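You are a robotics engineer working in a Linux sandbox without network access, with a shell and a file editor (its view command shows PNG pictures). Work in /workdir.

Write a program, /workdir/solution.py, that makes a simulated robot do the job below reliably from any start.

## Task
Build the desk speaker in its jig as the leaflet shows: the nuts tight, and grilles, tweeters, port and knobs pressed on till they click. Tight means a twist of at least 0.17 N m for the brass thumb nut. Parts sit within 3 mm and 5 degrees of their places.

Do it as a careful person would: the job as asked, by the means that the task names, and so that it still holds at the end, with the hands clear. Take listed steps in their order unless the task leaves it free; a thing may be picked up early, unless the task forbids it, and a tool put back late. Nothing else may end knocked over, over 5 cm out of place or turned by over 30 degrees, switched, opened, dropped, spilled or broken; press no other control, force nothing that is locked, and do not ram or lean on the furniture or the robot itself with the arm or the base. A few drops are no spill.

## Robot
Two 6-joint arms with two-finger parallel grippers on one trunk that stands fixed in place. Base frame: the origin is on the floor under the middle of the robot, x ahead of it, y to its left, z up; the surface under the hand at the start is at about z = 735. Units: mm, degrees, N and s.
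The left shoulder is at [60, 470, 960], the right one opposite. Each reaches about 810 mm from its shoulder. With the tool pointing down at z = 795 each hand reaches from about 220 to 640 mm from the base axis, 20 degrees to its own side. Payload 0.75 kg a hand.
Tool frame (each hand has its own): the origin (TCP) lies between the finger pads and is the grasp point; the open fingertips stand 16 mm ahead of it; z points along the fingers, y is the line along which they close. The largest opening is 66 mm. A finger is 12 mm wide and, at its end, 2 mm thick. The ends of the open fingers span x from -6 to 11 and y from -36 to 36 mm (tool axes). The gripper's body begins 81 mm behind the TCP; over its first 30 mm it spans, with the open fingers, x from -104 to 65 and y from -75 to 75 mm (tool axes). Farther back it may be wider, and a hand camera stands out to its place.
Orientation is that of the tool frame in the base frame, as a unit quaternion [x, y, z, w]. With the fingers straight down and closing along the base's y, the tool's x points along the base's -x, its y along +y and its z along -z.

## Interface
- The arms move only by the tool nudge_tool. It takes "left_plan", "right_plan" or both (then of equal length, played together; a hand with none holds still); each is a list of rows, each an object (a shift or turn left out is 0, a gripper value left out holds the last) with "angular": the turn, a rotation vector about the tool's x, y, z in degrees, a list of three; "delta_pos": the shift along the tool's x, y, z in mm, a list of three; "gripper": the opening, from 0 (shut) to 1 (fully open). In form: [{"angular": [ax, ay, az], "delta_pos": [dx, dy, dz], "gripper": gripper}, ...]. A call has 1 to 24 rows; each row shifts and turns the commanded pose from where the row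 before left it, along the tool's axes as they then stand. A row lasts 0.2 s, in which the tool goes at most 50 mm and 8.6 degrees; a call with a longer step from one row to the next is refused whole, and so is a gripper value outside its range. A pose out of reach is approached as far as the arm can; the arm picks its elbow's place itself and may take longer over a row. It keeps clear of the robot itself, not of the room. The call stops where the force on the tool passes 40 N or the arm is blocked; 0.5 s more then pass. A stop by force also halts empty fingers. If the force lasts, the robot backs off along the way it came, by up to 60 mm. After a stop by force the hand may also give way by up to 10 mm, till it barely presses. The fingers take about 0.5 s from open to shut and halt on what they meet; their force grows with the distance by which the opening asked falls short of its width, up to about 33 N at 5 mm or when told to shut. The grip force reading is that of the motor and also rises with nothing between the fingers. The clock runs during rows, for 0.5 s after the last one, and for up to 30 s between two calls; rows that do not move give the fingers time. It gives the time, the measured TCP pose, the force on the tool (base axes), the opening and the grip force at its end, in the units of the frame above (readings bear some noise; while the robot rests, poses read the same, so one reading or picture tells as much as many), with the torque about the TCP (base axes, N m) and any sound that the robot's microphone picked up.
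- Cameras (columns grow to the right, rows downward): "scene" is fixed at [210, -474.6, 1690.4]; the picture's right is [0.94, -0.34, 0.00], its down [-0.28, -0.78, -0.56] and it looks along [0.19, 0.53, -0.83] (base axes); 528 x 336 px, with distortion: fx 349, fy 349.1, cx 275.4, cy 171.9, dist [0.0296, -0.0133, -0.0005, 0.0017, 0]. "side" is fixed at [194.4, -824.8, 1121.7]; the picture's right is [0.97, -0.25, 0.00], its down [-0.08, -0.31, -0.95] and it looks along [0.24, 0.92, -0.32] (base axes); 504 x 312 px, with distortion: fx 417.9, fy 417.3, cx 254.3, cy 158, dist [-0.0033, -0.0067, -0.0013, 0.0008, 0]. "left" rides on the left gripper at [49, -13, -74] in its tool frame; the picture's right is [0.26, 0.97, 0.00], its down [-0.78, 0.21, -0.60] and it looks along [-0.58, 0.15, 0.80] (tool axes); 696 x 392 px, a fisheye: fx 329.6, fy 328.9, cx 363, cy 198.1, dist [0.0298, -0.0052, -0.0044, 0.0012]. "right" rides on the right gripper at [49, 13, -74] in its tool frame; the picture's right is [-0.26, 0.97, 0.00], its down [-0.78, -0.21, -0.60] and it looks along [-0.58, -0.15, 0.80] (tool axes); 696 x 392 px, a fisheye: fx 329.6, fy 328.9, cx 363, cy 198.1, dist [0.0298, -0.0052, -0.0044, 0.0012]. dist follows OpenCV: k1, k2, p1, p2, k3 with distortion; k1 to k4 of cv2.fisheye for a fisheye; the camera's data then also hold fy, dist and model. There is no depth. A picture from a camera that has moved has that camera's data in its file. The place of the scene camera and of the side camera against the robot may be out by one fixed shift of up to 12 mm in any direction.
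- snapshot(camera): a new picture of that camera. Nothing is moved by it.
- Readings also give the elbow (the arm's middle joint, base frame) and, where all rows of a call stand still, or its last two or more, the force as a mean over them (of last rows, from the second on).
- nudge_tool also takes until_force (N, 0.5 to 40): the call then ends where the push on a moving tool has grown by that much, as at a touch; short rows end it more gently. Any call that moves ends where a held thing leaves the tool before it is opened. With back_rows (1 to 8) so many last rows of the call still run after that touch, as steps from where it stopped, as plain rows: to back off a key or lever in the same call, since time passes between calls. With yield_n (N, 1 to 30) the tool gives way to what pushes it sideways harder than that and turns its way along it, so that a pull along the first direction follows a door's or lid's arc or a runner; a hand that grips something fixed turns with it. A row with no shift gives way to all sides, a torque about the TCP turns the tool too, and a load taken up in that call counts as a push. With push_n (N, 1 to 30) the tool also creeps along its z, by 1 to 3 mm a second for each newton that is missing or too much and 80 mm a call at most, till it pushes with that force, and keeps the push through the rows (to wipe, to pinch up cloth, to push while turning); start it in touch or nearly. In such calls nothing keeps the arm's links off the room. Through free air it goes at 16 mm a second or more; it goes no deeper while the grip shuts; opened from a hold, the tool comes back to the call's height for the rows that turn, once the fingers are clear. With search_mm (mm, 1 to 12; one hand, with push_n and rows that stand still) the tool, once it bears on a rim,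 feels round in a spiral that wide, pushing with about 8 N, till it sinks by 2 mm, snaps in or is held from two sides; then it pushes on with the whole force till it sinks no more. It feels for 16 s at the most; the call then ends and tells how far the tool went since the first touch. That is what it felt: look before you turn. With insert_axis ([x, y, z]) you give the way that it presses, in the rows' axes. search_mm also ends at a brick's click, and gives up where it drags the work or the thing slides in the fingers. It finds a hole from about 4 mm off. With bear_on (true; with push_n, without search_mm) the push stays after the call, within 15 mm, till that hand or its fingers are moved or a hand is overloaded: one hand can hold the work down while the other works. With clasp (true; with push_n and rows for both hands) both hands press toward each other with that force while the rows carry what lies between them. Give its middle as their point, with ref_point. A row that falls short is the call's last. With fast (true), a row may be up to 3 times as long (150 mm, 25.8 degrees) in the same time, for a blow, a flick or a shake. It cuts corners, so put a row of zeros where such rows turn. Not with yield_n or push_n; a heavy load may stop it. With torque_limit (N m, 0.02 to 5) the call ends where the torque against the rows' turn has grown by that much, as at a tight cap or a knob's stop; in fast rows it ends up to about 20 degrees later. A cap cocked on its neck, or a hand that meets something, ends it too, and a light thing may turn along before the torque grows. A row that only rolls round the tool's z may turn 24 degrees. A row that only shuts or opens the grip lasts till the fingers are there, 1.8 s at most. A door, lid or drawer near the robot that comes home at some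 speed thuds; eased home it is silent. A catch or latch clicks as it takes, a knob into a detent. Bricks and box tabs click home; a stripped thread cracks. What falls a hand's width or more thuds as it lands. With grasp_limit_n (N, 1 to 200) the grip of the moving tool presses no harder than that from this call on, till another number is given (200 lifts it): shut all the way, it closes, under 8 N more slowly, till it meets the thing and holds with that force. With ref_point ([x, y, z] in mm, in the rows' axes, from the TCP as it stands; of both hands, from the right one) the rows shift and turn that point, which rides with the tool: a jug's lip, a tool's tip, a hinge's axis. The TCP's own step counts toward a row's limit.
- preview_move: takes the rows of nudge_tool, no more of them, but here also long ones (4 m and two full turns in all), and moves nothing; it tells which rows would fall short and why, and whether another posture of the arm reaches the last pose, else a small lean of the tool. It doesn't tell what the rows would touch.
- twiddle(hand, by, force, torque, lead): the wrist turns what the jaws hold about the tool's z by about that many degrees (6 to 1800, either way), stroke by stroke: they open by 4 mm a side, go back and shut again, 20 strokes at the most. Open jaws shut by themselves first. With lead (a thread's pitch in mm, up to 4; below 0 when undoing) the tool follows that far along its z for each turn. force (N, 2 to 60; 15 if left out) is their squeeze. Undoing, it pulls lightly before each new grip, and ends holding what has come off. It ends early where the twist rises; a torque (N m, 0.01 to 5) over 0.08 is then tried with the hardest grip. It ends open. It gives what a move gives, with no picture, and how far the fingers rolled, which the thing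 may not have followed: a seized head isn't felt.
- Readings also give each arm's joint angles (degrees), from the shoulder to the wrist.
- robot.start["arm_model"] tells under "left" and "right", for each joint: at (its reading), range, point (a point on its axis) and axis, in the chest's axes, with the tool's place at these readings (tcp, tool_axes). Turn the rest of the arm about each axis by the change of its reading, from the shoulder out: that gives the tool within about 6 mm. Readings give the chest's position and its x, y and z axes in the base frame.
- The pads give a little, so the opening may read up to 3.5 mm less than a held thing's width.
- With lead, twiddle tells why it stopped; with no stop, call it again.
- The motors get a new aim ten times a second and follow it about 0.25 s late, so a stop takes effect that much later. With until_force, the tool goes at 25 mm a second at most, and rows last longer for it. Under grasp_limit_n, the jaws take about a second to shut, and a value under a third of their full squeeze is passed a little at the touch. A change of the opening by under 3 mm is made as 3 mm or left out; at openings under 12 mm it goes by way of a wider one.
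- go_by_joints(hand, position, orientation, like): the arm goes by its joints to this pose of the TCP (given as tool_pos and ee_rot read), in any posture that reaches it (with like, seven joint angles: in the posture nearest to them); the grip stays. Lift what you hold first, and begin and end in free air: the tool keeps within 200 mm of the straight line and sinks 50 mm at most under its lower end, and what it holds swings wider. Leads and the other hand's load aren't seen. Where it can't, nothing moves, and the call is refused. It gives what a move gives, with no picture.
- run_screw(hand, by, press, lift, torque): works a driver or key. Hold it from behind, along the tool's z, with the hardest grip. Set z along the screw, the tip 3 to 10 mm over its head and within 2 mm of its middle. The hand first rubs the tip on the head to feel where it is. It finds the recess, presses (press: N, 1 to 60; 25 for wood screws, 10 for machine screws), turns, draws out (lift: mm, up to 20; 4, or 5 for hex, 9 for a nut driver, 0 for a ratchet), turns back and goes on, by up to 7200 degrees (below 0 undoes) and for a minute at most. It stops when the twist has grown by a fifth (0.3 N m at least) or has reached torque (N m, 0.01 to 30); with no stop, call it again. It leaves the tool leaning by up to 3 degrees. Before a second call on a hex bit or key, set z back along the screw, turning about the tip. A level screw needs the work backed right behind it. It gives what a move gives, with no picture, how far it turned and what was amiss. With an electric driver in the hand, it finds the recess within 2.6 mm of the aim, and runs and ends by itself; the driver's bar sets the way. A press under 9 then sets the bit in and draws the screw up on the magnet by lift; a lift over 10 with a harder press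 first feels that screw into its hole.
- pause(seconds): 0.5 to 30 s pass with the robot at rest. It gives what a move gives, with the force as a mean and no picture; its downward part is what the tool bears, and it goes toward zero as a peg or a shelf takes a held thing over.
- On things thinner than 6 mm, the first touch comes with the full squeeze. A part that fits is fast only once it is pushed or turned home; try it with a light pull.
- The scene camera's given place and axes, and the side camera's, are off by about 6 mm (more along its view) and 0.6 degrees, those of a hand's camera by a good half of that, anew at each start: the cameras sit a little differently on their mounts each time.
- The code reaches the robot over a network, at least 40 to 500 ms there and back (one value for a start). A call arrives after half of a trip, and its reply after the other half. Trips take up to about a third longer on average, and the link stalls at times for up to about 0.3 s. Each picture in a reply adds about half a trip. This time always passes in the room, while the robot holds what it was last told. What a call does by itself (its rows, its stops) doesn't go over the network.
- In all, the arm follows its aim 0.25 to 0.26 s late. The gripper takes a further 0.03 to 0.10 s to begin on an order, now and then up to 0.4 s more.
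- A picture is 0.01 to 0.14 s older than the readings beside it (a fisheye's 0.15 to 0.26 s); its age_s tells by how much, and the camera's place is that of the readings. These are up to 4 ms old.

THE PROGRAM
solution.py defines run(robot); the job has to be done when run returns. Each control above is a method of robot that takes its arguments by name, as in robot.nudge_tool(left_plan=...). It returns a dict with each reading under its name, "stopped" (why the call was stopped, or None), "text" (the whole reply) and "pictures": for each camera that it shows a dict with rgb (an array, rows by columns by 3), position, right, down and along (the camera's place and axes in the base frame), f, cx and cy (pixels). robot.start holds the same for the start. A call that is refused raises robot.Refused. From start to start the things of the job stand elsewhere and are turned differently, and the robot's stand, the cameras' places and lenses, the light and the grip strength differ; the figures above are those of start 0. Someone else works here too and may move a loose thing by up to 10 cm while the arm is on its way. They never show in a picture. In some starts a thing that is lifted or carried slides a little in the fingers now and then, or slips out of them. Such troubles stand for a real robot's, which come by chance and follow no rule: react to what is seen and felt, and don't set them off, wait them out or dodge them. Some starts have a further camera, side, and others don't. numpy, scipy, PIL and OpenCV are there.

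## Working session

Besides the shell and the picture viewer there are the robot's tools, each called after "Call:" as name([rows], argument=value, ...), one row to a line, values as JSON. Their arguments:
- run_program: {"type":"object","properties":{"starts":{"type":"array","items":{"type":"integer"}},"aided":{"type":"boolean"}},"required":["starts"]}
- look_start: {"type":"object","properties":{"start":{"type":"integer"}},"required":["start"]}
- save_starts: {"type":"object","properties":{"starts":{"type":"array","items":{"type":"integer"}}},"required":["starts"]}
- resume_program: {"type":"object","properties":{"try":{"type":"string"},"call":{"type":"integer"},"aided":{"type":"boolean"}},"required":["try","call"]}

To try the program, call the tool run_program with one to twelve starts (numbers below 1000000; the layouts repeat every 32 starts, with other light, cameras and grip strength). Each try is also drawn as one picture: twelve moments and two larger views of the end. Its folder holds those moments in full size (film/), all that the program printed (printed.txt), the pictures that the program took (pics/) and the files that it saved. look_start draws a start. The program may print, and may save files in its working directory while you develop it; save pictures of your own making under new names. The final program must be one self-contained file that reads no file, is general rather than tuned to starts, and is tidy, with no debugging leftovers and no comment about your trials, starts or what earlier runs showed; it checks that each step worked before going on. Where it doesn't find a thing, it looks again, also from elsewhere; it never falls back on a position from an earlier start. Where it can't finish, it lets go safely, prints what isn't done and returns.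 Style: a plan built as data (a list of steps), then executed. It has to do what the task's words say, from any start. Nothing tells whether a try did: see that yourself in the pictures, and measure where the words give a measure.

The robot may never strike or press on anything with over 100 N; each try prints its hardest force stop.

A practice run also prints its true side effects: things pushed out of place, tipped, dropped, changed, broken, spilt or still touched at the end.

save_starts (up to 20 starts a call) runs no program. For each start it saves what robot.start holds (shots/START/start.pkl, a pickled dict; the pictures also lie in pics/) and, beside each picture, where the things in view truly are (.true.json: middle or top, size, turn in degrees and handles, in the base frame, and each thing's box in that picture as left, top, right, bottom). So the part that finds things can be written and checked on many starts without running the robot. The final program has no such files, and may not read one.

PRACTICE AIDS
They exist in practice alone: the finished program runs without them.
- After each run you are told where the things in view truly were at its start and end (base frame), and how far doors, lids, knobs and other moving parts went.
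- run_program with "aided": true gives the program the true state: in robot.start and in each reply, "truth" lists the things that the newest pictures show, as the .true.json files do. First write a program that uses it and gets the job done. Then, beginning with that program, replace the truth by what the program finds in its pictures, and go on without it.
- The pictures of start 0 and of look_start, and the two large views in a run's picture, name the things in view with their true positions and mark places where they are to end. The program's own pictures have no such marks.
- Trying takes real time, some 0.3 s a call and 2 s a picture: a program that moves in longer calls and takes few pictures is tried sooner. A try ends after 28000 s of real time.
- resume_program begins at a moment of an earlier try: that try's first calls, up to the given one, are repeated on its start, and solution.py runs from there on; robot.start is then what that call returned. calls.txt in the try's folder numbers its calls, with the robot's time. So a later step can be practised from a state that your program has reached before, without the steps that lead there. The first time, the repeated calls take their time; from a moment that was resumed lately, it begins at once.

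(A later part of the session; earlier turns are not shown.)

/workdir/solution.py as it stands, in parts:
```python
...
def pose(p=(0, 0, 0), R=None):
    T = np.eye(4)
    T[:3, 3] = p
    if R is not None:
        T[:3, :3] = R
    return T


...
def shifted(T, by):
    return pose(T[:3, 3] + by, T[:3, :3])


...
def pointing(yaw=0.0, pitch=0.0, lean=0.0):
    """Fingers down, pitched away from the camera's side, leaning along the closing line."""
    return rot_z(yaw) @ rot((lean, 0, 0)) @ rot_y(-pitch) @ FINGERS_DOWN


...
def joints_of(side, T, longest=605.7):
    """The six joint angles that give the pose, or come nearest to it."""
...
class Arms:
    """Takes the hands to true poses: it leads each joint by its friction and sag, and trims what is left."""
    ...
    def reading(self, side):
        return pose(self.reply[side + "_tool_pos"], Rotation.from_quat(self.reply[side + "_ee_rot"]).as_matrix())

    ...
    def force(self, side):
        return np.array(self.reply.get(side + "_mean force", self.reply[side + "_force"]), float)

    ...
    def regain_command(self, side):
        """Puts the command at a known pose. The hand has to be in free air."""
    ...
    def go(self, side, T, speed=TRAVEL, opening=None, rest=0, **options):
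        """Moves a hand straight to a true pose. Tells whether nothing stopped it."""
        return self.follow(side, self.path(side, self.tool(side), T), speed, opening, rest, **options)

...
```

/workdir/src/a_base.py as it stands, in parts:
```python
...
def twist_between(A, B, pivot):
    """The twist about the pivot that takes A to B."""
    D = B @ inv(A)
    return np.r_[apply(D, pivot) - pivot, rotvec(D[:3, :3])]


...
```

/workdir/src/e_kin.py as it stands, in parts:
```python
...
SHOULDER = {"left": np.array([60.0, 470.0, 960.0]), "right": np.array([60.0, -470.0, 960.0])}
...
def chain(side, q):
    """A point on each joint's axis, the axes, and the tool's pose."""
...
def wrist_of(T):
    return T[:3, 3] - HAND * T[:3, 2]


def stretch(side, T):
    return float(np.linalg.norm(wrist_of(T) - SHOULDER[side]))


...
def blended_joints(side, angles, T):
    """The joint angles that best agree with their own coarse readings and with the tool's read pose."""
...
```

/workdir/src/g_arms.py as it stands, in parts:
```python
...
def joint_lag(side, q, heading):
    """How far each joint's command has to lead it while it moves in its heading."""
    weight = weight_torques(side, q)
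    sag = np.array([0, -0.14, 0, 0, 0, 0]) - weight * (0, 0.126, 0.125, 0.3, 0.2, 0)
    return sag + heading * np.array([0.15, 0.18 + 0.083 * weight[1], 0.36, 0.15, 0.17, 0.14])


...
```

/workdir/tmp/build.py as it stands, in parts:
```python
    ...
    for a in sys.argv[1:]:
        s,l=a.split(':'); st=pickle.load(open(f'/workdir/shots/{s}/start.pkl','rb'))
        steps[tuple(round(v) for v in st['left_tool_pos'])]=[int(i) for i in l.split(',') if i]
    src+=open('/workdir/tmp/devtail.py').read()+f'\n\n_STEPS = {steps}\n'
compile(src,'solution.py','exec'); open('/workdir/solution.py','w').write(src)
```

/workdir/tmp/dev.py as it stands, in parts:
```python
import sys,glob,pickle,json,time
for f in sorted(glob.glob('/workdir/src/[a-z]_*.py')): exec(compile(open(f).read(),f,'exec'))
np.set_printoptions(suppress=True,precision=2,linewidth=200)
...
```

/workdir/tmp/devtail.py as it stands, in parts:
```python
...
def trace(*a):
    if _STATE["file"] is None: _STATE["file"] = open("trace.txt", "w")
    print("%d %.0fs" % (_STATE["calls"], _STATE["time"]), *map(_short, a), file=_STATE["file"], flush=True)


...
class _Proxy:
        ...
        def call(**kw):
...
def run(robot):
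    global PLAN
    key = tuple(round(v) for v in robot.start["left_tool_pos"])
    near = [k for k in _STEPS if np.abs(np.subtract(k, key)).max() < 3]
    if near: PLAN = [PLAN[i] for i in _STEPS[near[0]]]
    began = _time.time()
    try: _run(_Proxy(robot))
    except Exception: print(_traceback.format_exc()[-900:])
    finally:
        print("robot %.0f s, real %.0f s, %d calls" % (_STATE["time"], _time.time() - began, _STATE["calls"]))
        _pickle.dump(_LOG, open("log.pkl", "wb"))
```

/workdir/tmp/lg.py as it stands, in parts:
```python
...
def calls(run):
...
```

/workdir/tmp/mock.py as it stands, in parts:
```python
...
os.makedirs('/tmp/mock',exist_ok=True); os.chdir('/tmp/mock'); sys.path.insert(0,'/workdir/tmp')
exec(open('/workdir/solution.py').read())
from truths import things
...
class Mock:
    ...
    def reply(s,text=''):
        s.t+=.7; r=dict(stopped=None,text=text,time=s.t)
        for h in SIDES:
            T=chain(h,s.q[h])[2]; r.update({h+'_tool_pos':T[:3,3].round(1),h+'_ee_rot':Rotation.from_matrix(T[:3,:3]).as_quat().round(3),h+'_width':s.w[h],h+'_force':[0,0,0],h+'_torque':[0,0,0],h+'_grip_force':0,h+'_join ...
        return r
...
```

```bash
cd /workdir/tmp; python lg.py 008_start16 59 134 | cut -c1-170
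```

```text
 60  6 dcmd  0.17  4.68 -9.85 -0.60  7.82  0.78 | dq  0.13  4.30 -8.21 -0.48  6.80  0.31 | lag-mid  0.24  1.01 -0.73 -0.15  0.40  0.30 | dp  1.30  0.80 -2.10
 62  3 dcmd  0.00  0.00  0.00  0.51 -0.74  0.30 | dq  0.23  0.39 -0.71  0.09 -0.41  0.68 | lag-mid  0.01  0.63 -0.02  0.28  0.07 -0.08 | dp  0.80  4.30  0.00
 63  4 dcmd -0.02  0.94 -1.85 -0.81  2.52  0.01 | dq  0.01  1.48 -3.20 -0.60  3.27 -0.01 | lag-mid -0.02  0.09  1.33  0.08 -0.68 -0.06 | dp -0.20 -2.80  1.00
 64  3 dcmd -0.00  0.00 -0.00  0.21  0.66  0.13 | dq  0.01  0.04  0.31  0.22  0.35  0.04 | lag-mid -0.03  0.05  1.01  0.07 -0.37  0.03 | dp -2.50 -1.00 -2.20
 65  3 dcmd -0.17 -1.83  0.65 -0.21 -1.35 -0.17 | dq -0.02 -0.52  1.07 -0.02 -1.22 -0.04 | lag-mid -0.18 -1.26  0.59 -0.13 -0.50 -0.09 | dp  1.10  0.60 -0.10
 66  3 dcmd  0.00 -0.00  0.00 -0.08 -0.40  0.30 | dq -0.07 -0.19  0.33  0.01 -0.78  0.01 | lag-mid -0.11 -1.08  0.26 -0.22 -0.12  0.20 | dp  1.80  0.70  0.40
 67  3 dcmd -0.00  0.00 -0.00  0.48  0.38 -0.39 | dq -0.00 -0.09 -0.21 -0.00  0.37 -0.00 | lag-mid -0.11 -0.99  0.48  0.26 -0.12 -0.19 | dp -0.20 -0.20  2.00
 68  7 dcmd  0.00  2.22  1.11  0.01 -1.84 -0.07 | dq -0.23  0.03  1.00  0.40 -1.51 -0.18 | lag-mid  0.12  1.20  0.59 -0.13 -0.45 -0.07 | dp  1.70  0.00 -5.40
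 69  4 dcmd -0.28 -2.57 -1.65  0.31  1.56  0.32 | dq -0.11 -0.25 -1.87  0.11  1.68 -0.00 | lag-mid -0.05 -1.12  0.81  0.07 -0.57  0.26 | dp  1.90  0.60 12.50
 70  6 dcmd  0.52  2.49  0.53 -0.72  0.91  0.15 | dq  0.25  0.70  0.66 -0.48  0.74  0.39 | lag-mid  0.22  0.66  0.68 -0.16 -0.40  0.01 | dp -5.60 -3.40 -11.30
 71  3 dcmd  0.10 -2.04  0.31 -0.13 -0.34 -0.38 | dq  0.19 -0.67  1.27 -0.43 -0.86  0.02 | lag-mid  0.14 -0.71 -0.27  0.14  0.12 -0.39 | dp -0.80  0.00  0.30
 72  3 dcmd -0.40  2.04 -1.03  0.43  0.34 -0.36 | dq -0.18  0.01 -0.05  0.18 -0.16 -0.63 | lag-mid -0.08  1.31 -1.25  0.39  0.62 -0.12 | dp  1.50 -0.50  0.20
 73  3 dcmd  0.30 -2.04 -0.40  0.18  0.40  0.64 | dq  0.01  0.22 -3.16  0.51  1.95  0.30 | lag-mid  0.21 -0.94  1.51  0.06 -0.93  0.22 | dp  2.40  4.50 14.50
 74  4 dcmd  0.08  2.04  1.12 -0.48 -0.74  0.10 | dq  0.03  0.57  1.67 -0.19 -1.22 -0.01 | lag-mid  0.25  0.52  0.96 -0.24 -0.45  0.33 | dp -2.20 -2.30 -14.90
 75  3 dcmd  0.06 -2.04  0.40 -0.19 -0.40  0.16 | dq  0.22 -0.37  0.73 -0.50 -0.60  0.32 | lag-mid  0.09 -1.14  0.64  0.07 -0.25  0.17 | dp -0.40  0.50  0.10
 76  3 dcmd -0.43  0.00 -1.12  0.49  0.74 -0.54 | dq -0.29 -0.24 -0.23  0.48  0.18 -0.31 | lag-mid -0.05 -0.91 -0.26  0.08  0.31 -0.05 | dp  1.50 -0.60  3.70
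 77  7 dcmd  0.00  2.12  2.01  0.01 -2.24 -0.06 | dq -0.36  0.83 -0.24  0.19 -1.03  0.22 | lag-mid  0.31  0.39  1.99 -0.09 -0.91 -0.34 | dp  4.10 -0.70 -7.10
 78  5 dcmd -0.45 -2.49 -1.29  0.22  1.70  0.60 | dq -0.12 -1.10  1.03  0.18  0.41  0.18 | lag-mid -0.02 -1.00 -0.33 -0.05  0.38  0.08 | dp -1.90 -2.40  5.80
 79  5 dcmd  0.86  2.40 -0.72 -0.54  0.92 -0.42 | dq  0.77  0.53 -0.68 -0.57  0.87 -0.30 | lag-mid  0.06  0.87 -0.37 -0.01  0.42 -0.05 | dp -5.20  3.70 -2.10
 80  3 dcmd -0.30 -2.04  0.72  0.30 -0.72  0.28 | dq -0.07 -0.53  1.17  0.00 -0.78  0.20 | lag-mid -0.17 -0.64 -0.82  0.28  0.48  0.03 | dp  0.00 -1.00 -0.60
 81  3 dcmd -0.00  0.00 -0.72  0.07  0.34 -0.28 | dq -0.17 -0.03 -0.67  0.41  0.24 -0.18 | lag-mid -0.00 -0.61 -0.86 -0.06  0.59 -0.06 | dp  1.60  0.90  3.90
 82  3 dcmd  0.30  2.04 -0.40 -0.37  0.40  0.02 | dq  0.14  0.30 -0.80 -0.09  0.50 -0.10 | lag-mid  0.16  1.13 -0.46 -0.34  0.49  0.05 | dp -0.20  1.40  1.10
 83  3 dcmd  0.00  0.19  1.12 -0.20 -0.40  0.26 | dq  0.08  0.62 -0.10 -0.51  0.08  0.30 | lag-mid  0.09  0.70  0.76 -0.03  0.00  0.02 | dp -0.30 -1.50 -6.00
 84  3 dcmd -0.30 -2.23  0.19  0.50  0.00 -0.28 | dq -0.17 -0.30  0.44  0.51  0.15 -0.21 | lag-mid -0.04 -1.23  0.51 -0.04 -0.14 -0.05 | dp -1.20 -1.10  0.70
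 85  3 dcmd  0.30 -0.00 -0.91 -0.30 -0.34  0.28 | dq  0.05  0.06 -1.57 -0.22  0.26  0.00 | lag-mid  0.21 -1.29  1.17 -0.13 -0.73  0.22 | dp  4.00  3.10  7.90
 86  8 dcmd  0.00  2.78  0.72  0.01 -1.89 -0.43 | dq -0.00  0.23  1.26 -0.11 -2.16 -0.21 | lag-mid  0.21  1.26  0.63  0.00 -0.46  0.00 | dp  1.90  1.10 -8.70
 87  4 dcmd -0.06 -3.15 -0.72 -0.14  1.06  0.18 | dq  0.01 -1.07  0.10  0.02  0.35 -0.28 | lag-mid  0.14 -0.82 -0.19 -0.15  0.25  0.46 | dp  0.30  0.50 10.70
 88  6 dcmd  0.06  2.41 -0.12  0.42  1.49  0.50 | dq  0.14  1.30 -1.66  0.20  2.26  0.57 | lag-mid  0.06  0.29  1.35  0.07 -0.53  0.39 | dp -4.50 -1.00 -5.40
 89  3 dcmd -0.29 -0.00  0.84 -0.30 -0.66  0.03 | dq -0.02 -1.11  3.24 -0.01 -2.14  0.72 | lag-mid -0.21  1.39 -1.05 -0.23  0.95 -0.30 | dp -2.00 -2.00 -5.50
 90  3 dcmd -0.07 -2.04 -0.72 -0.09  0.34 -0.55 | dq -0.11 -0.12 -2.61 -0.40  1.79 -0.60 | lag-mid -0.17 -0.53  0.84  0.09 -0.50 -0.25 | dp  4.70  0.70 15.10
 91  4 dcmd  0.37  2.04  0.72  0.39 -0.34 -0.15 | dq  0.18  0.40  1.61  0.39 -1.09 -0.22 | lag-mid  0.02  1.11 -0.05  0.08  0.24 -0.18 | dp -4.50  0.40 -12.80
 92  3 dcmd -0.30 -2.04 -0.72 -0.30  0.34  0.43 | dq -0.26  0.24 -1.36 -0.20  0.96  0.12 | lag-mid -0.02 -1.17  0.59 -0.02 -0.37  0.13 | dp  3.30 -1.60  4.70
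 93  3 dcmd  0.30  2.04  0.72  0.30 -0.34 -0.28 | dq  0.18  0.42  0.22  0.29 -0.29 -0.03 | lag-mid  0.10  0.44  1.09 -0.01 -0.43 -0.12 | dp -2.40  1.70 -5.60
 94  3 dcmd -0.30 -2.04  0.40 -0.30  0.34  0.28 | dq -0.11 -0.03 -0.16 -0.17  0.76  0.04 | lag-mid -0.09 -1.56  1.65 -0.13 -0.85  0.12 | dp -0.40 -2.70  1.00
 95  6 dcmd  0.00  2.70  0.13  0.01 -0.59 -0.22 | dq -0.13  0.13  0.30 -0.01 -0.70 -0.11 | lag-mid  0.04  1.01  1.48 -0.12 -0.74  0.00 | dp  1.70 -0.40 -2.80
 96  4 dcmd -0.19 -3.09 -0.53 -0.00  1.41 -0.07 | dq -0.14 -0.81  0.68  0.02  0.36 -0.11 | lag-mid -0.01 -1.28  0.27 -0.14  0.31  0.05 | dp -0.70 -2.50  4.70
 97  4 dcmd  0.36  2.43 -0.72 -0.03 -1.16  0.16 | dq  0.21  1.18 -1.88 -0.21  0.04  0.21 | lag-mid  0.14 -0.02  1.43  0.05 -0.89 -0.01 | dp  2.50  4.10 -2.10
 98  3 dcmd  0.00  0.00  0.00  0.29  1.08 -0.23 | dq -0.17 -0.17  0.78  0.46 -0.05 -0.13 | lag-mid  0.31  0.15  0.65 -0.13  0.24 -0.10 | dp -1.70 -1.80 -2.50
 99  3 dcmd  0.16 -2.04  0.72 -0.26 -1.08  0.01 | dq  0.17 -0.33  0.12 -0.26  0.04 -0.17 | lag-mid  0.30 -1.56  1.25 -0.12 -0.88  0.07 | dp -0.50  0.70  2.80
100  3 dcmd -0.02 -0.32  0.40  0.30 -0.40  0.22 | dq  0.27 -0.77  1.01 -0.09 -0.98  0.18 | lag-mid  0.01 -1.11  0.64  0.27 -0.30  0.11 | dp -0.80  2.70  2.80
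101  3 dcmd -0.44  2.36  0.00  0.05  0.74 -0.28 | dq -0.38  0.22  0.52  0.28  0.09 -0.19 | lag-mid -0.05  1.02  0.11  0.04  0.36  0.02 | dp -0.10 -4.10 -5.30
102  3 dcmd  0.30 -2.04 -1.12 -0.35 -0.34  0.28 | dq -0.01 -0.28 -0.49 -0.17 -0.29  0.00 | lag-mid  0.26 -0.74 -0.52 -0.13  0.31  0.29 | dp  3.00  1.70  5.70
103  3 dcmd  0.12  2.04 -0.40 -0.03  0.34  0.10 | dq  0.20  0.11 -0.33 -0.19  0.06  0.18 | lag-mid  0.17  1.18 -0.59  0.04  0.59  0.21 | dp -0.30  1.70  0.60
104  7 dcmd  0.00  0.43  2.19  0.01 -2.45 -0.44 | dq -0.12  0.40  0.48 -0.01 -1.16 -0.29 | lag-mid  0.29  1.21  1.12  0.05 -0.70  0.06 | dp  1.80 -0.10 -6.50
105  4 dcmd -0.15 -2.85 -1.79 -0.14  1.75  0.12 | dq  0.02 -0.13 -2.31  0.00  1.73 -0.19 | lag-mid  0.11 -1.51  1.65 -0.09 -0.67  0.37 | dp  2.20  2.20 13.60
106  6 dcmd  0.09  2.42  0.72  0.45  0.69  0.47 | dq  0.05 -0.07  2.44  0.26 -0.26  0.96 | lag-mid  0.15  0.98 -0.08  0.10  0.27 -0.12 | dp -7.20 -4.30 -12.70
107  3 dcmd  0.03 -2.04 -0.72 -0.30 -0.34 -0.45 | dq  0.08  0.23 -0.91 -0.17  0.23 -0.26 | lag-mid  0.10 -1.29  0.12 -0.03 -0.30 -0.31 | dp  1.50  1.70  2.60
108  3 dcmd -0.30 -0.24  0.72  0.30  0.34 -0.25 | dq -0.05 -0.30  0.28  0.08 -0.24 -0.61 | lag-mid -0.15 -1.22  0.56  0.19  0.28  0.05 | dp  0.50  0.00  1.70
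109  3 dcmd  0.00 -0.00  0.00  0.02 -1.06  0.52 | dq  0.01 -0.18  0.38  0.21 -0.73  0.29 | lag-mid -0.16 -1.05  0.18 -0.01 -0.05  0.29 | dp  0.60  1.60  0.00
110  3 dcmd -0.00  0.00 -0.00 -0.30  0.40  0.13 | dq -0.07 -0.01  0.00 -0.40  0.30  0.22 | lag-mid -0.08 -1.04  0.18  0.08  0.05  0.20 | dp  0.60 -2.30  0.00
111  3 dcmd  0.00 -0.00  0.00  0.42 -0.57 -0.50 | dq -0.02 -0.07  0.32  0.39 -0.50 -0.02 | lag-mid -0.07 -0.97 -0.14  0.11 -0.02 -0.28 | dp -0.30  1.30 -0.90
112  7 dcmd  0.00  2.14  1.35  0.01 -1.34 -0.06 | dq -0.18  0.13  0.56  0.10 -1.00 -0.10 | lag-mid  0.11  1.04  0.66  0.01 -0.36 -0.25 | dp  1.80 -0.50 -4.10
113  4 dcmd -0.26 -2.43 -1.73  0.14  1.50  0.47 | dq  0.01 -0.04 -1.94 -0.01  1.65  0.32 | lag-mid -0.16 -1.35  0.86  0.16 -0.51 -0.09 | dp  1.30  1.30 10.60
114  6 dcmd  0.53  2.57  0.38 -0.58  1.08 -0.34 | dq  0.23 -0.24  2.18 -0.38 -0.02 -0.19 | lag-mid  0.15  1.45 -0.94 -0.04  0.58 -0.24 | dp -6.70 -4.30 -9.50
115  3 dcmd  0.01  0.40 -0.72  0.30  0.40 -0.17 | dq  0.02  0.61 -1.15 -0.03  0.55 -0.14 | lag-mid  0.14  1.25 -0.51  0.29  0.43 -0.28 | dp  1.00  1.00 -0.20
116  3 dcmd -0.02 -2.44  0.72  0.12 -0.74  0.45 | dq -0.03 -0.04 -0.85  0.51  0.52 -0.25 | lag-mid  0.14 -1.15  1.06 -0.11 -0.82  0.42 | dp  0.20  2.10  4.90
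117  3 dcmd  0.00  2.04  0.40 -0.42 -0.40  0.13 | dq -0.08 -0.48  2.12 -0.50 -1.67  0.47 | lag-mid  0.23  1.37 -0.66 -0.03  0.45  0.08 | dp  0.60 -2.90 -6.10
118  3 dcmd  0.10 -2.04 -1.12  0.30  0.74 -0.41 | dq  0.21 -0.79  0.04  0.10  0.18 -0.13 | lag-mid  0.12  0.11 -1.82  0.17  1.01 -0.21 | dp -1.00  2.50  8.00
119  4 dcmd -0.39  2.04 -0.40 -0.30  0.40 -0.02 | dq -0.19  0.47 -0.32 -0.08  0.44 -0.20 | lag-mid -0.08  1.69 -1.90 -0.05  0.97 -0.03 | dp  0.50 -2.60 -3.30
120  3 dcmd  0.30  0.40 -0.00 -0.04  0.00  0.30 | dq  0.12  0.65 -0.60 -0.12  0.13  0.11 | lag-mid  0.10  1.44 -1.30  0.03  0.84  0.16 | dp -0.20  1.00 -3.50
121  6 dcmd  0.00  0.03  2.49  0.01 -2.03 -0.32 | dq -0.17 -0.09  0.49 -0.03 -0.91 -0.09 | lag-mid  0.27  1.56  0.69  0.07 -0.28 -0.07 | dp  2.30 -0.50 -1.50
122  4 dcmd -0.11 -2.97 -1.87 -0.23  1.57  0.32 | dq  0.06 -0.10 -2.02  0.03  1.86  0.01 | lag-mid  0.10 -1.31  0.85 -0.20 -0.57  0.24 | dp  0.70  1.60 11.60
123  5 dcmd -0.30  2.54  0.50  0.57 -0.27 -0.39 | dq -0.13 -0.10  1.89  0.29 -1.41 -0.14 | lag-mid -0.08  1.33 -0.54  0.09  0.56 -0.01 | dp -1.40 -1.70 -9.00
124  3 dcmd  0.30 -2.04 -0.72 -0.30  0.34  0.28 | dq -0.01  0.65 -1.61 -0.17  0.97  0.03 | lag-mid  0.23 -1.36  0.35 -0.04 -0.07  0.24 | dp  1.60  0.50  1.70
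125  3 dcmd  0.00  0.00  0.00  0.54 -0.26 -0.01 | dq  0.10 -0.15 -0.01  0.37  0.02 -0.01 | lag-mid  0.14 -1.21  0.35  0.13 -0.35  0.24 | dp -1.30  1.90  1.60
126  3 dcmd  0.00  2.04  0.72 -0.54  0.26  0.12 | dq  0.00 -0.32  1.22 -0.42 -0.36  0.01 | lag-mid  0.14  1.14 -0.15  0.00  0.27  0.35 | dp -1.20 -2.90 -3.20
127  3 dcmd -0.02 -2.04 -0.72  0.30 -0.34  0.04 | dq  0.01 -0.02 -0.84  0.23 -0.13  0.02 | lag-mid  0.11 -0.87 -0.03  0.07  0.06  0.37 | dp  2.30  3.10  4.90
128  3 dcmd -0.01  2.04  0.72 -0.30  0.34 -0.01 | dq -0.00  0.78 -0.36 -0.04  0.80 -0.03 | lag-mid  0.10  0.39  1.05 -0.19 -0.40  0.38 | dp -2.20 -2.10 -6.50
129  3 dcmd -0.26 -2.04  0.40  0.00 -0.34  0.05 | dq -0.06 -0.20  0.37 -0.08 -0.35  0.30 | lag-mid -0.11 -1.45  1.08 -0.11 -0.39  0.12 | dp  0.70 -0.50  0.10
130  6 dcmd -0.00  2.54  0.44  0.00 -0.78 -0.24 | dq -0.23 -0.31  0.92  0.02 -0.96 -0.09 | lag-mid  0.11  1.40  0.60 -0.12 -0.21 -0.02 | dp  1.80 -1.50 -1.50
131  4 dcmd -0.27 -2.93 -1.56  0.02  1.45  0.26 | dq -0.06 -0.92 -0.09  0.01  0.41  0.20 | lag-mid -0.10 -0.61 -0.87 -0.11  0.83  0.04 | dp  1.00  0.10 10.10
132  6 dcmd  0.82  2.42 -0.40 -0.03  0.06 -0.23 | dq  0.57  1.28 -1.70 -0.23  1.02 -0.02 | lag-mid  0.14  0.54  0.43  0.09 -0.13 -0.18 | dp -3.10  4.20 -4.40
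133  3 dcmd  0.00  0.00 -0.00  0.25 -0.35 -0.01 | dq -0.01  0.02 -0.01  0.20 -0.22 -0.30 | lag-mid  0.15  0.52  0.45  0.14 -0.26  0.11 | dp  0.20  1.00 -0.10
134  7 dcmd  0.00  0.73  1.12  0.01 -1.55 -0.07 | dq -0.22 -0.49  2.02  0.21 -2.18  0.01 | lag-mid  0.37  1.74 -0.45 -0.06  0.38  0.04 | dp  1.60 -0.70 -5.30
band  0.15  1.02  0.36  0.15  0.17  0.14 q [ 40.59  59.43  35.8   -0.19  79.39 -19.89]
```

```bash
cd /workdir/tmp; cat > n1.py <<'EOF'
from lg import *
import os
rows=[]
for run in sorted(os.listdir('/workdir/runs')):
    if not run.startswith('008'): continue
    for c in calls(run):
        p=c['path']
        if len(p)<2 or c['name']!='nudge_tool': continue
        h=c['h']; q=c['q0'].copy()
        if np.abs(np.array(p)-p[0]).max()<1e-3: still=1
        else: still=0
        head=np.zeros(6)
        for k in p:
            lo=k-joint_lag(h,q,np.ones(6)); hi=k-joint_lag(h,q,-np.ones(6)); n=np.clip(q,lo,hi); head=np.where(np.abs(n-q)>1e-3,np.sign(n-q),head); q=n
        F=np.array(c['r'][h+'_force'])
        T=[chain(h,k)[2] for k in p]; steps=[twist_between(A,B,A[:3,3]) for A,B in zip(T,T[1:])]; mv=[s for s in steps if np.abs(s).max()>1e-3]
        rows.append(dict(run=run,n=c['n'],h=h,q=c['q'],res=c['q']-q,head=head,still=still,F=F,last=mv[-1] if mv else np.zeros(6),tot=sum(steps),nm=len(mv),rest=len(steps)-len(mv),z=c['T'][2,3],dq=c['q']-c['q0'],opts=[k for k in c['kw'] if 'plan' not in k]))
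pickle.dump(rows,open('n1.pkl','wb'))
print(len(rows))
M=[r for r in rows if not r['still'] and np.linalg.norm(r['F'])<7 and r['head'][2]!=0 and abs(r['dq'][2])>0.15]
for lo,hi in ((30,40),(40,50),(50,60),(60,80),(80,100),(100,170)):
    S=[r for r in M if lo<=r['q'][2]<hi]
    if not S: continue
    R=np.array([r['res'] for r in S]); k=np.mean([300*305.8*np.sin(np.radians(r['q'][2]-11.2))/stretch(r['h'],chain(r['h'],r['q'])[2])*np.pi/180 for r in S])
    print(lo,hi,len(S),'mean',R.mean(0),'sd',R.std(0),'mm/deg %.2f'%k,'radial sd %.2f'%(k*R[:,2].std()))
S=[r for r in rows if r['still']]
print('still',len(S),np.abs(np.array([r['dq'] for r in S])).mean(0))
EOF
python n1.py
```

```text
1238
30 40 51 mean [-0.03  0.12 -0.16 -0.03  0.06 -0.01] sd [0.08 0.31 0.69 0.15 0.43 0.15] mm/deg 1.14 radial sd 0.78
40 50 77 mean [ 0.01  0.07  0.08  0.03 -0.02  0.04] sd [0.11 0.25 0.46 0.16 0.3  0.21] mm/deg 1.53 radial sd 0.71
50 60 35 mean [ 0.    0.17 -0.14  0.04  0.09 -0.01] sd [0.08 0.34 0.58 0.18 0.37 0.22] mm/deg 1.93 radial sd 1.12
60 80 119 mean [ 0.    0.04  0.08 -0.01  0.01 -0.04] sd [0.08 0.24 0.36 0.18 0.29 0.21] mm/deg 2.66 radial sd 0.95
80 100 60 mean [ 0.02  0.09 -0.08 -0.01  0.08  0.04] sd [0.1  0.28 0.29 0.15 0.23 0.22] mm/deg 3.32 radial sd 0.96
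100 170 64 mean [-0.04 -0.04  0.01  0.02 -0.   -0.06] sd [0.2  0.22 0.22 0.2  0.24 0.27] mm/deg 4.24 radial sd 0.95
still 79 [0.05 0.22 0.09 0.11 0.2  0.16]
```

```bash
cd /workdir/tmp; cat > n2.py <<'EOF'
from lg import *
rows=pickle.load(open('n1.pkl','rb'))
def cart(r):
    h,q=r['h'],r['q']; k=300*305.8*np.sin(np.radians(q[2]-11.2))/stretch(h,chain(h,q)[2])*np.pi/180
    w=wrist_of(chain(h,q)[2])-SHOULDER[h]
    return np.r_[np.radians(r['res'][0])*np.hypot(w[0],w[1]),-k*r['res'][2],r['res'][3],r['res'][5]]
M=[r for r in rows if not r['still'] and np.linalg.norm(r['F'])<7]
for name,key,bins in (('last step',lambda r:np.linalg.norm(r['last'][:3]),(0,.5,1,2,4,8,16,60)),('total',lambda r:np.linalg.norm(r['tot'][:3]),(0,1,2,4,8,16,32,64,128,1000)),('rest',lambda r:r['rest'],(0,1,2,3,9)),('nm',lambda r:r['nm'],(0,2,3,4,6,10,25))):
    print(name)
    for lo,hi in zip(bins,bins[1:]):
        S=[r for r in M if lo<=key(r)<hi]
        if len(S)<3: continue
        C=np.array([cart(r) for r in S]); mv=np.array([np.abs(r['dq'][[0,2,3,5]])>0.1 for r in S])
        print('  ',lo,hi,len(S),'sd',np.sqrt((C**2).mean(0)),'sd moving',np.array([np.sqrt((C[mv[:,i],i]**2).mean()) if mv[:,i].any() else 0 for i in range(4)]),mv.mean(0))
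print('still')
for r in [r for r in rows if r['still']][:60]: print(r['run'],r['n'],r['opts'],r['rest'],r['dq'])
EOF
python n2.py
```

```text
last step
   0 0.5 92 sd [0.59 0.42 0.18 0.19] sd moving [1.14 0.59 0.21 0.22] [0.13 0.29 0.51 0.53]
   0.5 1 121 sd [0.5  0.62 0.17 0.21] sd moving [0.9  0.79 0.18 0.22] [0.15 0.45 0.69 0.67]
   1 2 122 sd [0.85 0.83 0.17 0.21] sd moving [1.08 0.83 0.19 0.23] [0.3  0.82 0.71 0.72]
   2 4 117 sd [0.91 0.82 0.18 0.23] sd moving [1.38 0.88 0.2  0.25] [0.33 0.85 0.68 0.71]
   4 8 122 sd [0.83 1.01 0.17 0.23] sd moving [1.12 1.02 0.19 0.24] [0.39 0.96 0.73 0.84]
   8 16 57 sd [1.06 1.09 0.16 0.25] sd moving [1.07 1.02 0.16 0.26] [0.96 0.98 0.96 0.98]
   16 60 12 sd [0.58 0.89 0.1  0.23] sd moving [0.78 0.82 0.11 0.18] [0.33 0.92 0.83 0.42]
total
   0 1 46 sd [0.6  0.53 0.16 0.17] sd moving [1.49 0.78 0.2  0.2 ] [0.07 0.24 0.33 0.37]
   1 2 73 sd [0.5  0.35 0.19 0.21] sd moving [0.97 0.62 0.2  0.23] [0.08 0.25 0.68 0.64]
   2 4 74 sd [0.45 0.56 0.18 0.23] sd moving [0.77 0.58 0.18 0.25] [0.16 0.45 0.7  0.66]
   4 8 34 sd [0.63 0.68 0.16 0.19] sd moving [0.92 0.75 0.2  0.21] [0.15 0.79 0.65 0.71]
   8 16 55 sd [0.82 0.77 0.2  0.24] sd moving [1.16 0.85 0.21 0.28] [0.24 0.69 0.55 0.71]
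   16 32 129 sd [0.82 0.89 0.15 0.21] sd moving [1.08 0.89 0.16 0.21] [0.36 0.92 0.77 0.7 ]
   32 64 128 sd [0.81 0.97 0.18 0.21] sd moving [1.11 0.95 0.2  0.23] [0.37 0.91 0.74 0.77]
   64 128 44 sd [1.27 1.14 0.17 0.27] sd moving [1.83 1.14 0.2  0.28] [0.41 1.   0.73 0.91]
   128 1000 60 sd [0.98 0.97 0.15 0.24] sd moving [0.98 0.97 0.15 0.24] [1.   1.   0.95 1.  ]
rest
   0 1 147 sd [0.87 1.01 0.18 0.25] sd moving [1.23 1.03 0.19 0.27] [0.4  0.94 0.75 0.81]
   1 2 355 sd [0.68 0.64 0.17 0.21] sd moving [0.97 0.78 0.18 0.23] [0.25 0.56 0.68 0.66]
   2 3 53 sd [1.03 0.9  0.16 0.2 ] sd moving [2.67 0.88 0.19 0.23] [0.13 0.83 0.58 0.7 ]
   3 9 87 sd [0.88 0.98 0.16 0.21] sd moving [0.95 0.93 0.18 0.21] [0.64 0.98 0.77 0.86]
nm
   2 3 271 sd [0.6  0.56 0.17 0.21] sd moving [0.89 0.7  0.18 0.23] [0.16 0.46 0.65 0.63]
   3 4 69 sd [0.99 1.04 0.2  0.21] sd moving [1.21 0.96 0.2  0.22] [0.46 0.94 0.7  0.67]
   4 6 172 sd [0.73 0.9  0.17 0.22] sd moving [1.28 0.94 0.19 0.25] [0.21 0.84 0.67 0.72]
   6 10 83 sd [0.87 0.98 0.16 0.22] sd moving [0.96 0.98 0.17 0.22] [0.7  1.   0.82 0.93]
   10 25 48 sd [1.31 1.01 0.19 0.27] sd moving [1.37 1.01 0.19 0.28] [0.88 1.   0.92 0.96]
still
008_start0 25 ['grasp_limit_n'] 1 [ 0.02 -0.01  0.11  0.2  -0.37 -0.29]
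008_start0 26 [] 1 [-0.    0.    0.02  0.01  0.11 -0.  ]
008_start0 32 ['grasp_limit_n'] 1 [ 0.01  0.01 -0.   -0.02 -0.02  0.01]
008_start0 91 [] 1 [ 0.01 -0.06  0.28 -0.05 -0.24  0.02]
008_start0 102 ['grasp_limit_n'] 1 [ 0.   -0.02  0.15  0.01 -0.16  0.07]
008_start0 117 [] 1 [-0.6   3.    0.46 -0.23 -0.64  0.27]
008_start0 127 ['grasp_limit_n'] 1 [-0.    0.04  0.02  0.02  0.    0.11]
008_start0 142 [] 1 [ 0.01 -0.    0.02 -0.14 -0.06  0.09]
008_start0 151 ['grasp_limit_n'] 1 [-0.02  0.13  0.13  0.11 -0.26 -0.18]
008_start0 171 [] 1 [ 0.09  0.12 -0.03  0.1  -0.43 -0.1 ]
008_start0 182 ['grasp_limit_n'] 1 [ 0.03  0.13  0.05  0.03 -0.45  0.01]
008_start0 202 [] 1 [ 0.    0.03  0.02  0.02  0.   -0.  ]
008_start0 216 ['grasp_limit_n'] 1 [ 0.08  0.03  0.01 -0.17  0.09  0.13]
008_start0 297 [] 1 [-0.01  0.01 -0.04 -0.    0.22 -0.  ]
008_start16 28 ['grasp_limit_n'] 1 [-0.02  0.15 -0.22  0.06  0.38 -0.13]
008_start16 39 [] 1 [-0.12  0.34 -0.03 -0.11 -0.2   0.09]
008_start16 54 ['grasp_limit_n'] 1 [-0.03  0.04  0.02  0.06 -0.09 -0.01]
008_start16 135 [] 1 [ 0.02  0.67 -0.02  0.01 -0.02 -0.09]
008_start16 144 ['grasp_limit_n'] 1 [-0.01  0.03  0.   -0.   -0.01  0.  ]
008_start16 181 ['grasp_limit_n'] 1 [ 0.17  0.04 -0.    0.02 -0.02 -0.2 ]
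008_start16 189 [] 1 [-0.01  0.   -0.    0.09  0.   -0.01]
008_start16 202 ['grasp_limit_n'] 1 [ 0.1   0.24  0.02 -0.28 -0.12  0.49]
008_start16 213 [] 1 [ 0.07  0.06  0.16 -0.03 -0.46 -0.  ]
008_start16 226 ['grasp_limit_n'] 1 [-0.1   0.18  0.    0.19  0.03 -0.21]
008_start16 241 [] 1 [ 0.34  0.01 -0.01  0.1   0.48  1.29]
008_start16 253 ['grasp_limit_n'] 1 [-0.11  0.04 -0.03 -0.91 -0.34  1.19]
008_start16 293 [] 1 [-0.25 -0.    0.01 -0.19 -0.39  0.29]
008_start2 24 ['grasp_limit_n'] 1 [ 0.03  0.13 -0.02  0.    0.08 -0.09]
008_start2 41 [] 1 [-0.05  0.25 -0.    0.38 -0.   -0.21]
008_start2 49 ['grasp_limit_n'] 1 [ 0.02  0.09  0.   -0.01  0.23 -0.3 ]
008_start2 83 [] 1 [ 0.06  0.12  0.39  0.03 -0.93  0.02]
008_start2 98 ['grasp_limit_n'] 1 [-0.02 -0.04  0.12 -0.01 -0.17 -0.01]
008_start2 106 [] 1 [-0.01  0.25 -0.04  0.01 -0.41 -0.  ]
008_start2 117 ['grasp_limit_n'] 1 [ 0.    0.16 -0.25 -0.01  0.16 -0.  ]
008_start2 160 ['grasp_limit_n'] 1 [ 0.18  0.16 -0.25  0.18 -0.14 -0.12]
008_start2 168 [] 1 [ 0.02  0.01 -0.01 -0.01 -0.02 -0.02]
008_start2 179 ['grasp_limit_n'] 1 [-0.04  0.08 -0.04  0.48  0.05 -0.31]
008_start2 219 [] 1 [ 0.08 -0.07  0.06  0.01 -0.22 -0.08]
008_start2 230 ['grasp_limit_n'] 1 [-0.    0.03  0.02 -0.   -0.01 -0.  ]
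008_start2 238 [] 1 [-0.01  0.98  0.01  0.   -0.08 -0.  ]
008_start2 250 ['grasp_limit_n'] 1 [0.02 0.04 0.01 0.01 0.04 0.  ]
008_start2 251 [] 1 [-0.02  0.18 -0.11 -0.01  0.12 -0.01]
008_start23 30 ['grasp_limit_n'] 1 [ 0.    0.02  0.05  0.01 -0.06 -0.1 ]
008_start23 83 [] 1 [ 0.12  0.21 -0.    0.   -0.31  0.03]
008_start23 96 ['grasp_limit_n'] 1 [-0.05  0.    0.04  0.16 -0.06 -0.29]
008_start23 104 [] 1 [-0.    0.54  0.01  0.02  0.   -0.  ]
008_start23 115 ['grasp_limit_n'] 1 [-0.02  0.03 -0.01  0.07 -0.02 -0.01]
008_start23 141 [] 1 [-0.13  0.01 -0.04 -0.08 -0.13 -0.7 ]
008_start23 153 ['grasp_limit_n'] 1 [-0.01  0.12 -0.24 -0.01 -0.17 -0.  ]
008_start23 161 [] 1 [ 0.05  0.03 -0.06 -0.1  -0.07  0.31]
008_start23 173 ['grasp_limit_n'] 1 [-0.02  0.21 -0.43 -0.05  0.03  0.08]
008_start23 204 [] 1 [-0.14  0.02 -0.11 -0.3   0.28  0.3 ]
008_start23 216 ['grasp_limit_n'] 1 [-0.04  0.04  0.02 -0.01 -0.42 -0.09]
008_start23 217 [] 1 [-0.    0.08  0.03 -0.01  0.12 -0.04]
008_start23 228 ['grasp_limit_n'] 1 [ 0.    0.05 -0.03  0.2   0.04 -0.18]
008_start23 236 [] 1 [-0.01  0.28  0.14  0.33 -0.17 -0.11]
008_start23 249 ['grasp_limit_n'] 1 [-0.03  0.02  0.02  0.06 -0.09  0.08]
008_start5 24 ['grasp_limit_n'] 1 [ 0.04  0.    0.14 -0.09 -0.32  0.19]
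008_start5 30 [] 1 [-0.    0.02 -0.03 -0.   -0.02 -0.  ]
008_start5 39 ['grasp_limit_n'] 1 [-0.01  0.15 -0.31  0.02  0.07 -0.01]
```

```bash
cd /workdir/tmp; cat > xbuild.py <<'EOF'
"""xbuild.py experiment.py start:mode ...  -> solution.py with the experiment as run"""
import sys,glob,pickle
src=''.join(open(f).read() for f in sorted(glob.glob('/workdir/src/[a-z]_*.py')))+open(sys.argv[1]).read()
modes={}
for a in sys.argv[2:]:
    s,l=a.split(':'); st=pickle.load(open(f'/workdir/shots/{s}/start.pkl','rb')); modes[tuple(round(v) for v in st['left_tool_pos'])]=l
src+=open('/workdir/tmp/devtail.py').read()+f'\n\n_STEPS = {{}}\n_MODES = {modes}\n'+'''
def mode_of(robot):
    key = [round(v) for v in robot.start["left_tool_pos"]]
    return [m for k, m in _MODES.items() if np.abs(np.subtract(k, key)).max() < 3][0]
'''
compile(src,'solution.py','exec'); open('/workdir/solution.py','w').write(src)
EOF
cat > x9.py <<'EOF'


def run(robot):
    arms = Arms(robot); h = "left"; mode = mode_of(robot)
    arms.regain_command(h)
    q = joints_of(h, pose((420, 150, 960), pointing(-40, 0)))
    T = pose((420, 150, 960), pointing(-40, 0))
    while joints_of(h, T)[2] > 42: T = shifted(T, np.array([0.75, -0.66, 0]))
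    arms.go(h, T, rest=3)
    C = chain(h, arms.command[h])[2]
    def gbj(U): arms.call("go_by_joints", hand=h, position=U[:3, 3].tolist(), like=list(arms.reply[h + "_joint angles"]), orientation=Rotation.from_matrix(U[:3, :3]).as_quat().tolist())
    def n(rows, **k): arms.call("nudge_tool", left_plan=rows, **k)
    d = lambda x, y=0, z=0: {"delta_pos": [x, y, z]}
    cyc = [d(5), {}, d(-5), {}]
    tests = {
        "a": {"still": lambda: n([{}] * 2), "tiny": lambda: n([d(0.001), {}]), "0.05": lambda: n([d(0.05), d(-0.05)]), "0.3": lambda: n([d(0.3), d(-0.3)]),
              "ang": lambda: n([{"angular": [0, 0, 0.01]}, {}]), "grip": lambda: n([{"gripper": 1.0}, {}])},
        "b": {"gbj same": lambda: gbj(C), "gbj cycle": lambda: (gbj(C @ pose((5, 0, 0))), gbj(C)), "cycle": lambda: n(cyc)},
        "c": {"small rows": lambda: n([d(5), {}] + [d(-0.5)] * 10), "tiny rows": lambda: n([d(5), {}, d(-4)] + [d(-0.1)] * 10), "until": lambda: n(cyc, until_force=30)},
        "d": {"yield": lambda: n(cyc, yield_n=30), "fast": lambda: n(cyc, fast=True), "ref": lambda: n(cyc, ref_point=[0, 0, 20]), "torque": lambda: n(cyc, torque_limit=4),
              "cycle then still": lambda: (n(cyc), trace("  mid", blended_joints(h, arms.reply[h + "_joint angles"], arms.reading(h)) - arms.command[h]), n([{}] * 3))},
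    }[mode]
    for name, test in tests.items():
        for i in range(9):
            test()
            trace(name, blended_joints(h, arms.reply[h + "_joint angles"], arms.reading(h)) - arms.command[h], arms.reading(h)[:3, 3] - C[:3, 3], arms.force(h))
EOF
ls ../shots | tr '\n' ' '; python xbuild.py x9.py 0:a 1:b 2:c 3:d
```

```text
0 1 10 11 12 13 14 15 16 17 18 19 2 20 21 22 23 24 25 26 27 28 29 3 30 31 4 5 6 7 8 9 
```

Call:
run_program(starts=[0,1,2,3])

```text
start 0: the program ran to its end; ended at 60 s after 56 calls; force stops 0; side effects: none; picture: runs/009_start0/film.png
truly, at the start (base frame, mm): battery pack middle [319.0, 266.0, 744.0], turned 20.0 degrees; control amplifier middle [321.0, 65.0, 775.0], turned -80.0 degrees; ply divider middle [548.0, 385.0, 770.0], turned -90.0 degrees; damping pad middle [545.0, 579.0, 749.0], turned 102.0 degrees; ply divider middle [592.0, 385.0, 770.0], turned -90.0 degrees; damping pad middle [541.0, 491.0, 749.0], turned -81.0 degrees; front baffle middle [410.0, 458.0, 759.0], turned -90.0 degrees; full range driver middle [528.0, -330.0, 751.0], turned -145.0 degrees; full range driver middle [341.0, -150.0, 751.0], turned -66.0 degrees; brass thumb nut middle [355.0, -9.0, 741.0], turned -10.0 degrees; brass thumb nut middle [402.0, -45.0, 741.0], turned -98.0 degrees; brass thumb nut middle [403.0, -278.0, 741.0], turned 38.0 degrees; brass thumb nut middle [344.0, -84.0, 741.0], turned -163.0 degrees; driver grille middle [301.0, -252.0, 742.0], turned -19.0 degrees; driver grille middle [458.0, -125.0, 742.0], turned 176.0 degrees; small tweeter middle [500.0, -223.0, 747.0], turned -67.0 degrees
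truly, at the end (base frame, mm): battery pack middle [319.0, 266.0, 744.0], turned 20.0 degrees; control amplifier middle [321.0, 65.0, 775.0], turned -80.0 degrees; ply divider middle [548.0, 385.0, 770.0], turned -90.0 degrees; damping pad middle [545.0, 579.0, 749.0], turned 102.0 degrees; ply divider middle [592.0, 385.0, 770.0], turned -90.0 degrees; damping pad middle [541.0, 491.0, 749.0], turned -81.0 degrees; front baffle middle [410.0, 458.0, 759.0], turned -90.0 degrees; full range driver middle [528.0, -330.0, 751.0], turned -145.0 degrees; full range driver middle [341.0, -150.0, 751.0], turned -66.0 degrees; brass thumb nut middle [355.0, -9.0, 741.0], turned -10.0 degrees; brass thumb nut middle [402.0, -45.0, 741.0], turned -98.0 degrees; brass thumb nut middle [403.0, -278.0, 741.0], turned 38.0 degrees; brass thumb nut middle [344.0, -84.0, 741.0], turned -163.0 degrees; driver grille middle [301.0, -252.0, 742.0], turned -19.0 degrees; driver grille middle [458.0, -125.0, 742.0], turned 176.0 degrees; small tweeter middle [500.0, -223.0, 747.0], turned -67.0 degrees
robot 60 s, real 130 s, 56 calls

start 1: the program ran to its end; ended at 41 s after 38 calls; force stops 0; side effects: none; picture: runs/009_start1/film.png
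truly, at the start (base frame, mm): battery pack middle [357.0, 185.0, 744.0], turned 99.0 degrees; control amplifier middle [285.0, 70.0, 775.0], turned 104.0 degrees; ply divider middle [548.0, 335.0, 770.0], turned -90.0 degrees; damping pad middle [544.0, 543.0, 749.0], turned -154.0 degrees; ply divider middle [592.0, 335.0, 770.0], turned -90.0 degrees; damping pad middle [549.0, 447.0, 749.0], turned -84.0 degrees; front baffle middle [410.0, 408.0, 759.0], turned -90.0 degrees; full range driver middle [464.0, -122.0, 751.0], turned -82.0 degrees; full range driver middle [392.0, -251.0, 751.0], turned -15.0 degrees; brass thumb nut middle [368.0, -31.0, 741.0], turned -89.0 degrees; brass thumb nut middle [319.0, -143.0, 741.0], turned -97.0 degrees; brass thumb nut middle [391.0, -104.0, 741.0], turned 105.0 degrees; brass thumb nut middle [296.0, 164.0, 741.0], turned -170.0 degrees; driver grille middle [586.0, -127.0, 742.0], turned 11.0 degrees; driver grille middle [562.0, -251.0, 742.0], turned -92.0 degrees; small tweeter middle [349.0, -345.0, 747.0], turned -67.0 degrees
truly, at the end (base frame, mm): battery pack middle [357.0, 185.0, 744.0], turned 99.0 degrees; control amplifier middle [285.0, 70.0, 775.0], turned 104.0 degrees; ply divider middle [548.0, 335.0, 770.0], turned -90.0 degrees; damping pad middle [544.0, 543.0, 749.0], turned -154.0 degrees; ply divider middle [592.0, 335.0, 770.0], turned -90.0 degrees; damping pad middle [549.0, 447.0, 749.0], turned -84.0 degrees; front baffle middle [410.0, 408.0, 759.0], turned -90.0 degrees; full range driver middle [464.0, -122.0, 751.0], turned -82.0 degrees; full range driver middle [392.0, -251.0, 751.0], turned -15.0 degrees; brass thumb nut middle [368.0, -31.0, 741.0], turned -89.0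 degrees; brass thumb nut middle [319.0, -143.0, 741.0], turned -97.0 degrees; brass thumb nut middle [391.0, -104.0, 741.0], turned 105.0 degrees; brass thumb nut middle [296.0, 164.0, 741.0], turned -170.0 degrees; driver grille middle [586.0, -127.0, 742.0], turned 11.0 degrees; driver grille middle [562.0, -251.0, 742.0], turned -92.0 degrees; small tweeter middle [349.0, -345.0, 747.0], turned -67.0 degrees
robot 41 s, real 87 s, 38 calls

start 2: the program ran to its end; ended at 75 s after 29 calls; force stops 0; side effects: none; picture: runs/009_start2/film.png
truly, at the start (base frame, mm): battery pack middle [338.0, 158.0, 744.0], turned 105.0 degrees; control amplifier middle [370.0, 28.0, 775.0], turned -17.0 degrees; ply divider middle [598.0, 335.0, 770.0], turned -90.0 degrees; damping pad middle [621.0, 547.0, 749.0], turned -29.0 degrees; ply divider middle [642.0, 335.0, 770.0], turned -90.0 degrees; damping pad middle [615.0, 444.0, 749.0], turned -81.0 degrees; front baffle middle [460.0, 408.0, 759.0], turned -90.0 degrees; full range driver middle [334.0, -217.0, 751.0], turned 80.0 degrees; full range driver middle [584.0, -315.0, 751.0], turned 88.0 degrees; brass thumb nut middle [646.0, 79.0, 741.0], turned 171.0 degrees; brass thumb nut middle [418.0, 156.0, 741.0], turned 8.0 degrees; brass thumb nut middle [469.0, -174.0, 741.0], turned 83.0 degrees; brass thumb nut middle [396.0, -267.0, 741.0], turned 4.0 degrees; driver grille middle [609.0, -122.0, 742.0], turned 170.0 degrees; driver grille middle [366.0, -338.0, 742.0], turned -122.0 degrees; small tweeter middle [470.0, -102.0, 747.0], turned -143.0 degrees
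truly, at the end (base frame, mm): battery pack middle [338.0, 158.0, 744.0], turned 105.0 degrees; control amplifier middle [370.0, 28.0, 775.0], turned -17.0 degrees; ply divider middle [598.0, 335.0, 770.0], turned -90.0 degrees; damping pad middle [621.0, 547.0, 749.0], turned -29.0 degrees; ply divider middle [642.0, 335.0, 770.0], turned -90.0 degrees; damping pad middle [615.0, 444.0, 749.0], turned -81.0 degrees; front baffle middle [460.0, 408.0, 759.0], turned -90.0 degrees; full range driver middle [334.0, -217.0, 751.0], turned 80.0 degrees; full range driver middle [584.0, -315.0, 751.0], turned 88.0 degrees; brass thumb nut middle [646.0, 79.0, 741.0], turned 171.0 degrees; brass thumb nut middle [418.0, 156.0, 741.0], turned 8.0 degrees; brass thumb nut middle [469.0, -174.0, 741.0], turned 83.0 degrees; brass thumb nut middle [396.0, -267.0, 741.0], turned 4.0 degrees; driver grille middle [609.0, -122.0, 742.0], turned 170.0 degrees; driver grille middle [366.0, -338.0, 742.0], turned -122.0 degrees; small tweeter middle [470.0, -102.0, 747.0], turned -143.0 degrees
robot 75 s, real 148 s, 29 calls

start 3: the program ran to its end; ended at 79 s after 56 calls; force stops 0; side effects: none; picture: runs/009_start3/film.png
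truly, at the start (base frame, mm): battery pack middle [321.0, 40.0, 744.0], turned -2.0 degrees; control amplifier middle [291.0, -143.0, 775.0], turned -112.0 degrees; ply divider middle [548.0, 285.0, 770.0], turned -90.0 degrees; damping pad middle [569.0, 490.0, 749.0], turned 172.0 degrees; ply divider middle [592.0, 285.0, 770.0], turned -90.0 degrees; damping pad middle [549.0, 390.0, 749.0], turned -93.0 degrees; front baffle middle [410.0, 358.0, 759.0], turned -90.0 degrees; full range driver middle [422.0, -182.0, 751.0], turned -94.0 degrees; full range driver middle [532.0, -439.0, 751.0], turned -177.0 degrees; brass thumb nut middle [335.0, 185.0, 741.0], turned -41.0 degrees; brass thumb nut middle [360.0, -169.0, 741.0], turned -17.0 degrees; brass thumb nut middle [371.0, 93.0, 741.0], turned 173.0 degrees; brass thumb nut middle [314.0, -314.0, 741.0], turned -45.0 degrees; driver grille middle [501.0, -225.0, 742.0], turned 0.0 degrees; driver grille middle [391.0, -295.0, 742.0], turned -112.0 degrees; small tweeter middle [584.0, -259.0, 747.0], turned -148.0 degrees
truly, at the end (base frame, mm): battery pack middle [321.0, 40.0, 744.0], turned -2.0 degrees; control amplifier middle [291.0, -143.0, 775.0], turned -112.0 degrees; ply divider middle [548.0, 285.0, 770.0], turned -90.0 degrees; damping pad middle [569.0, 490.0, 749.0], turned 172.0 degrees; ply divider middle [592.0, 285.0, 770.0], turned -90.0 degrees; damping pad middle [549.0, 390.0, 749.0], turned -93.0 degrees; front baffle middle [410.0, 358.0, 759.0], turned -90.0 degrees; full range driver middle [422.0, -182.0, 751.0], turned -94.0 degrees; full range driver middle [532.0, -439.0, 751.0], turned -177.0 degrees; brass thumb nut middle [335.0, 185.0, 741.0], turned -41.0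 degrees; brass thumb nut middle [360.0, -169.0, 741.0], turned -17.0 degrees; brass thumb nut middle [371.0, 93.0, 741.0], turned 173.0 degrees; brass thumb nut middle [314.0, -314.0, 741.0], turned -45.0 degrees; driver grille middle [501.0, -225.0, 742.0], turned 0.0 degrees; driver grille middle [391.0, -295.0, 742.0], turned -112.0 degrees; small tweeter middle [584.0, -259.0, 747.0], turned -148.0 degrees
robot 79 s, real 169 s, 56 calls
```

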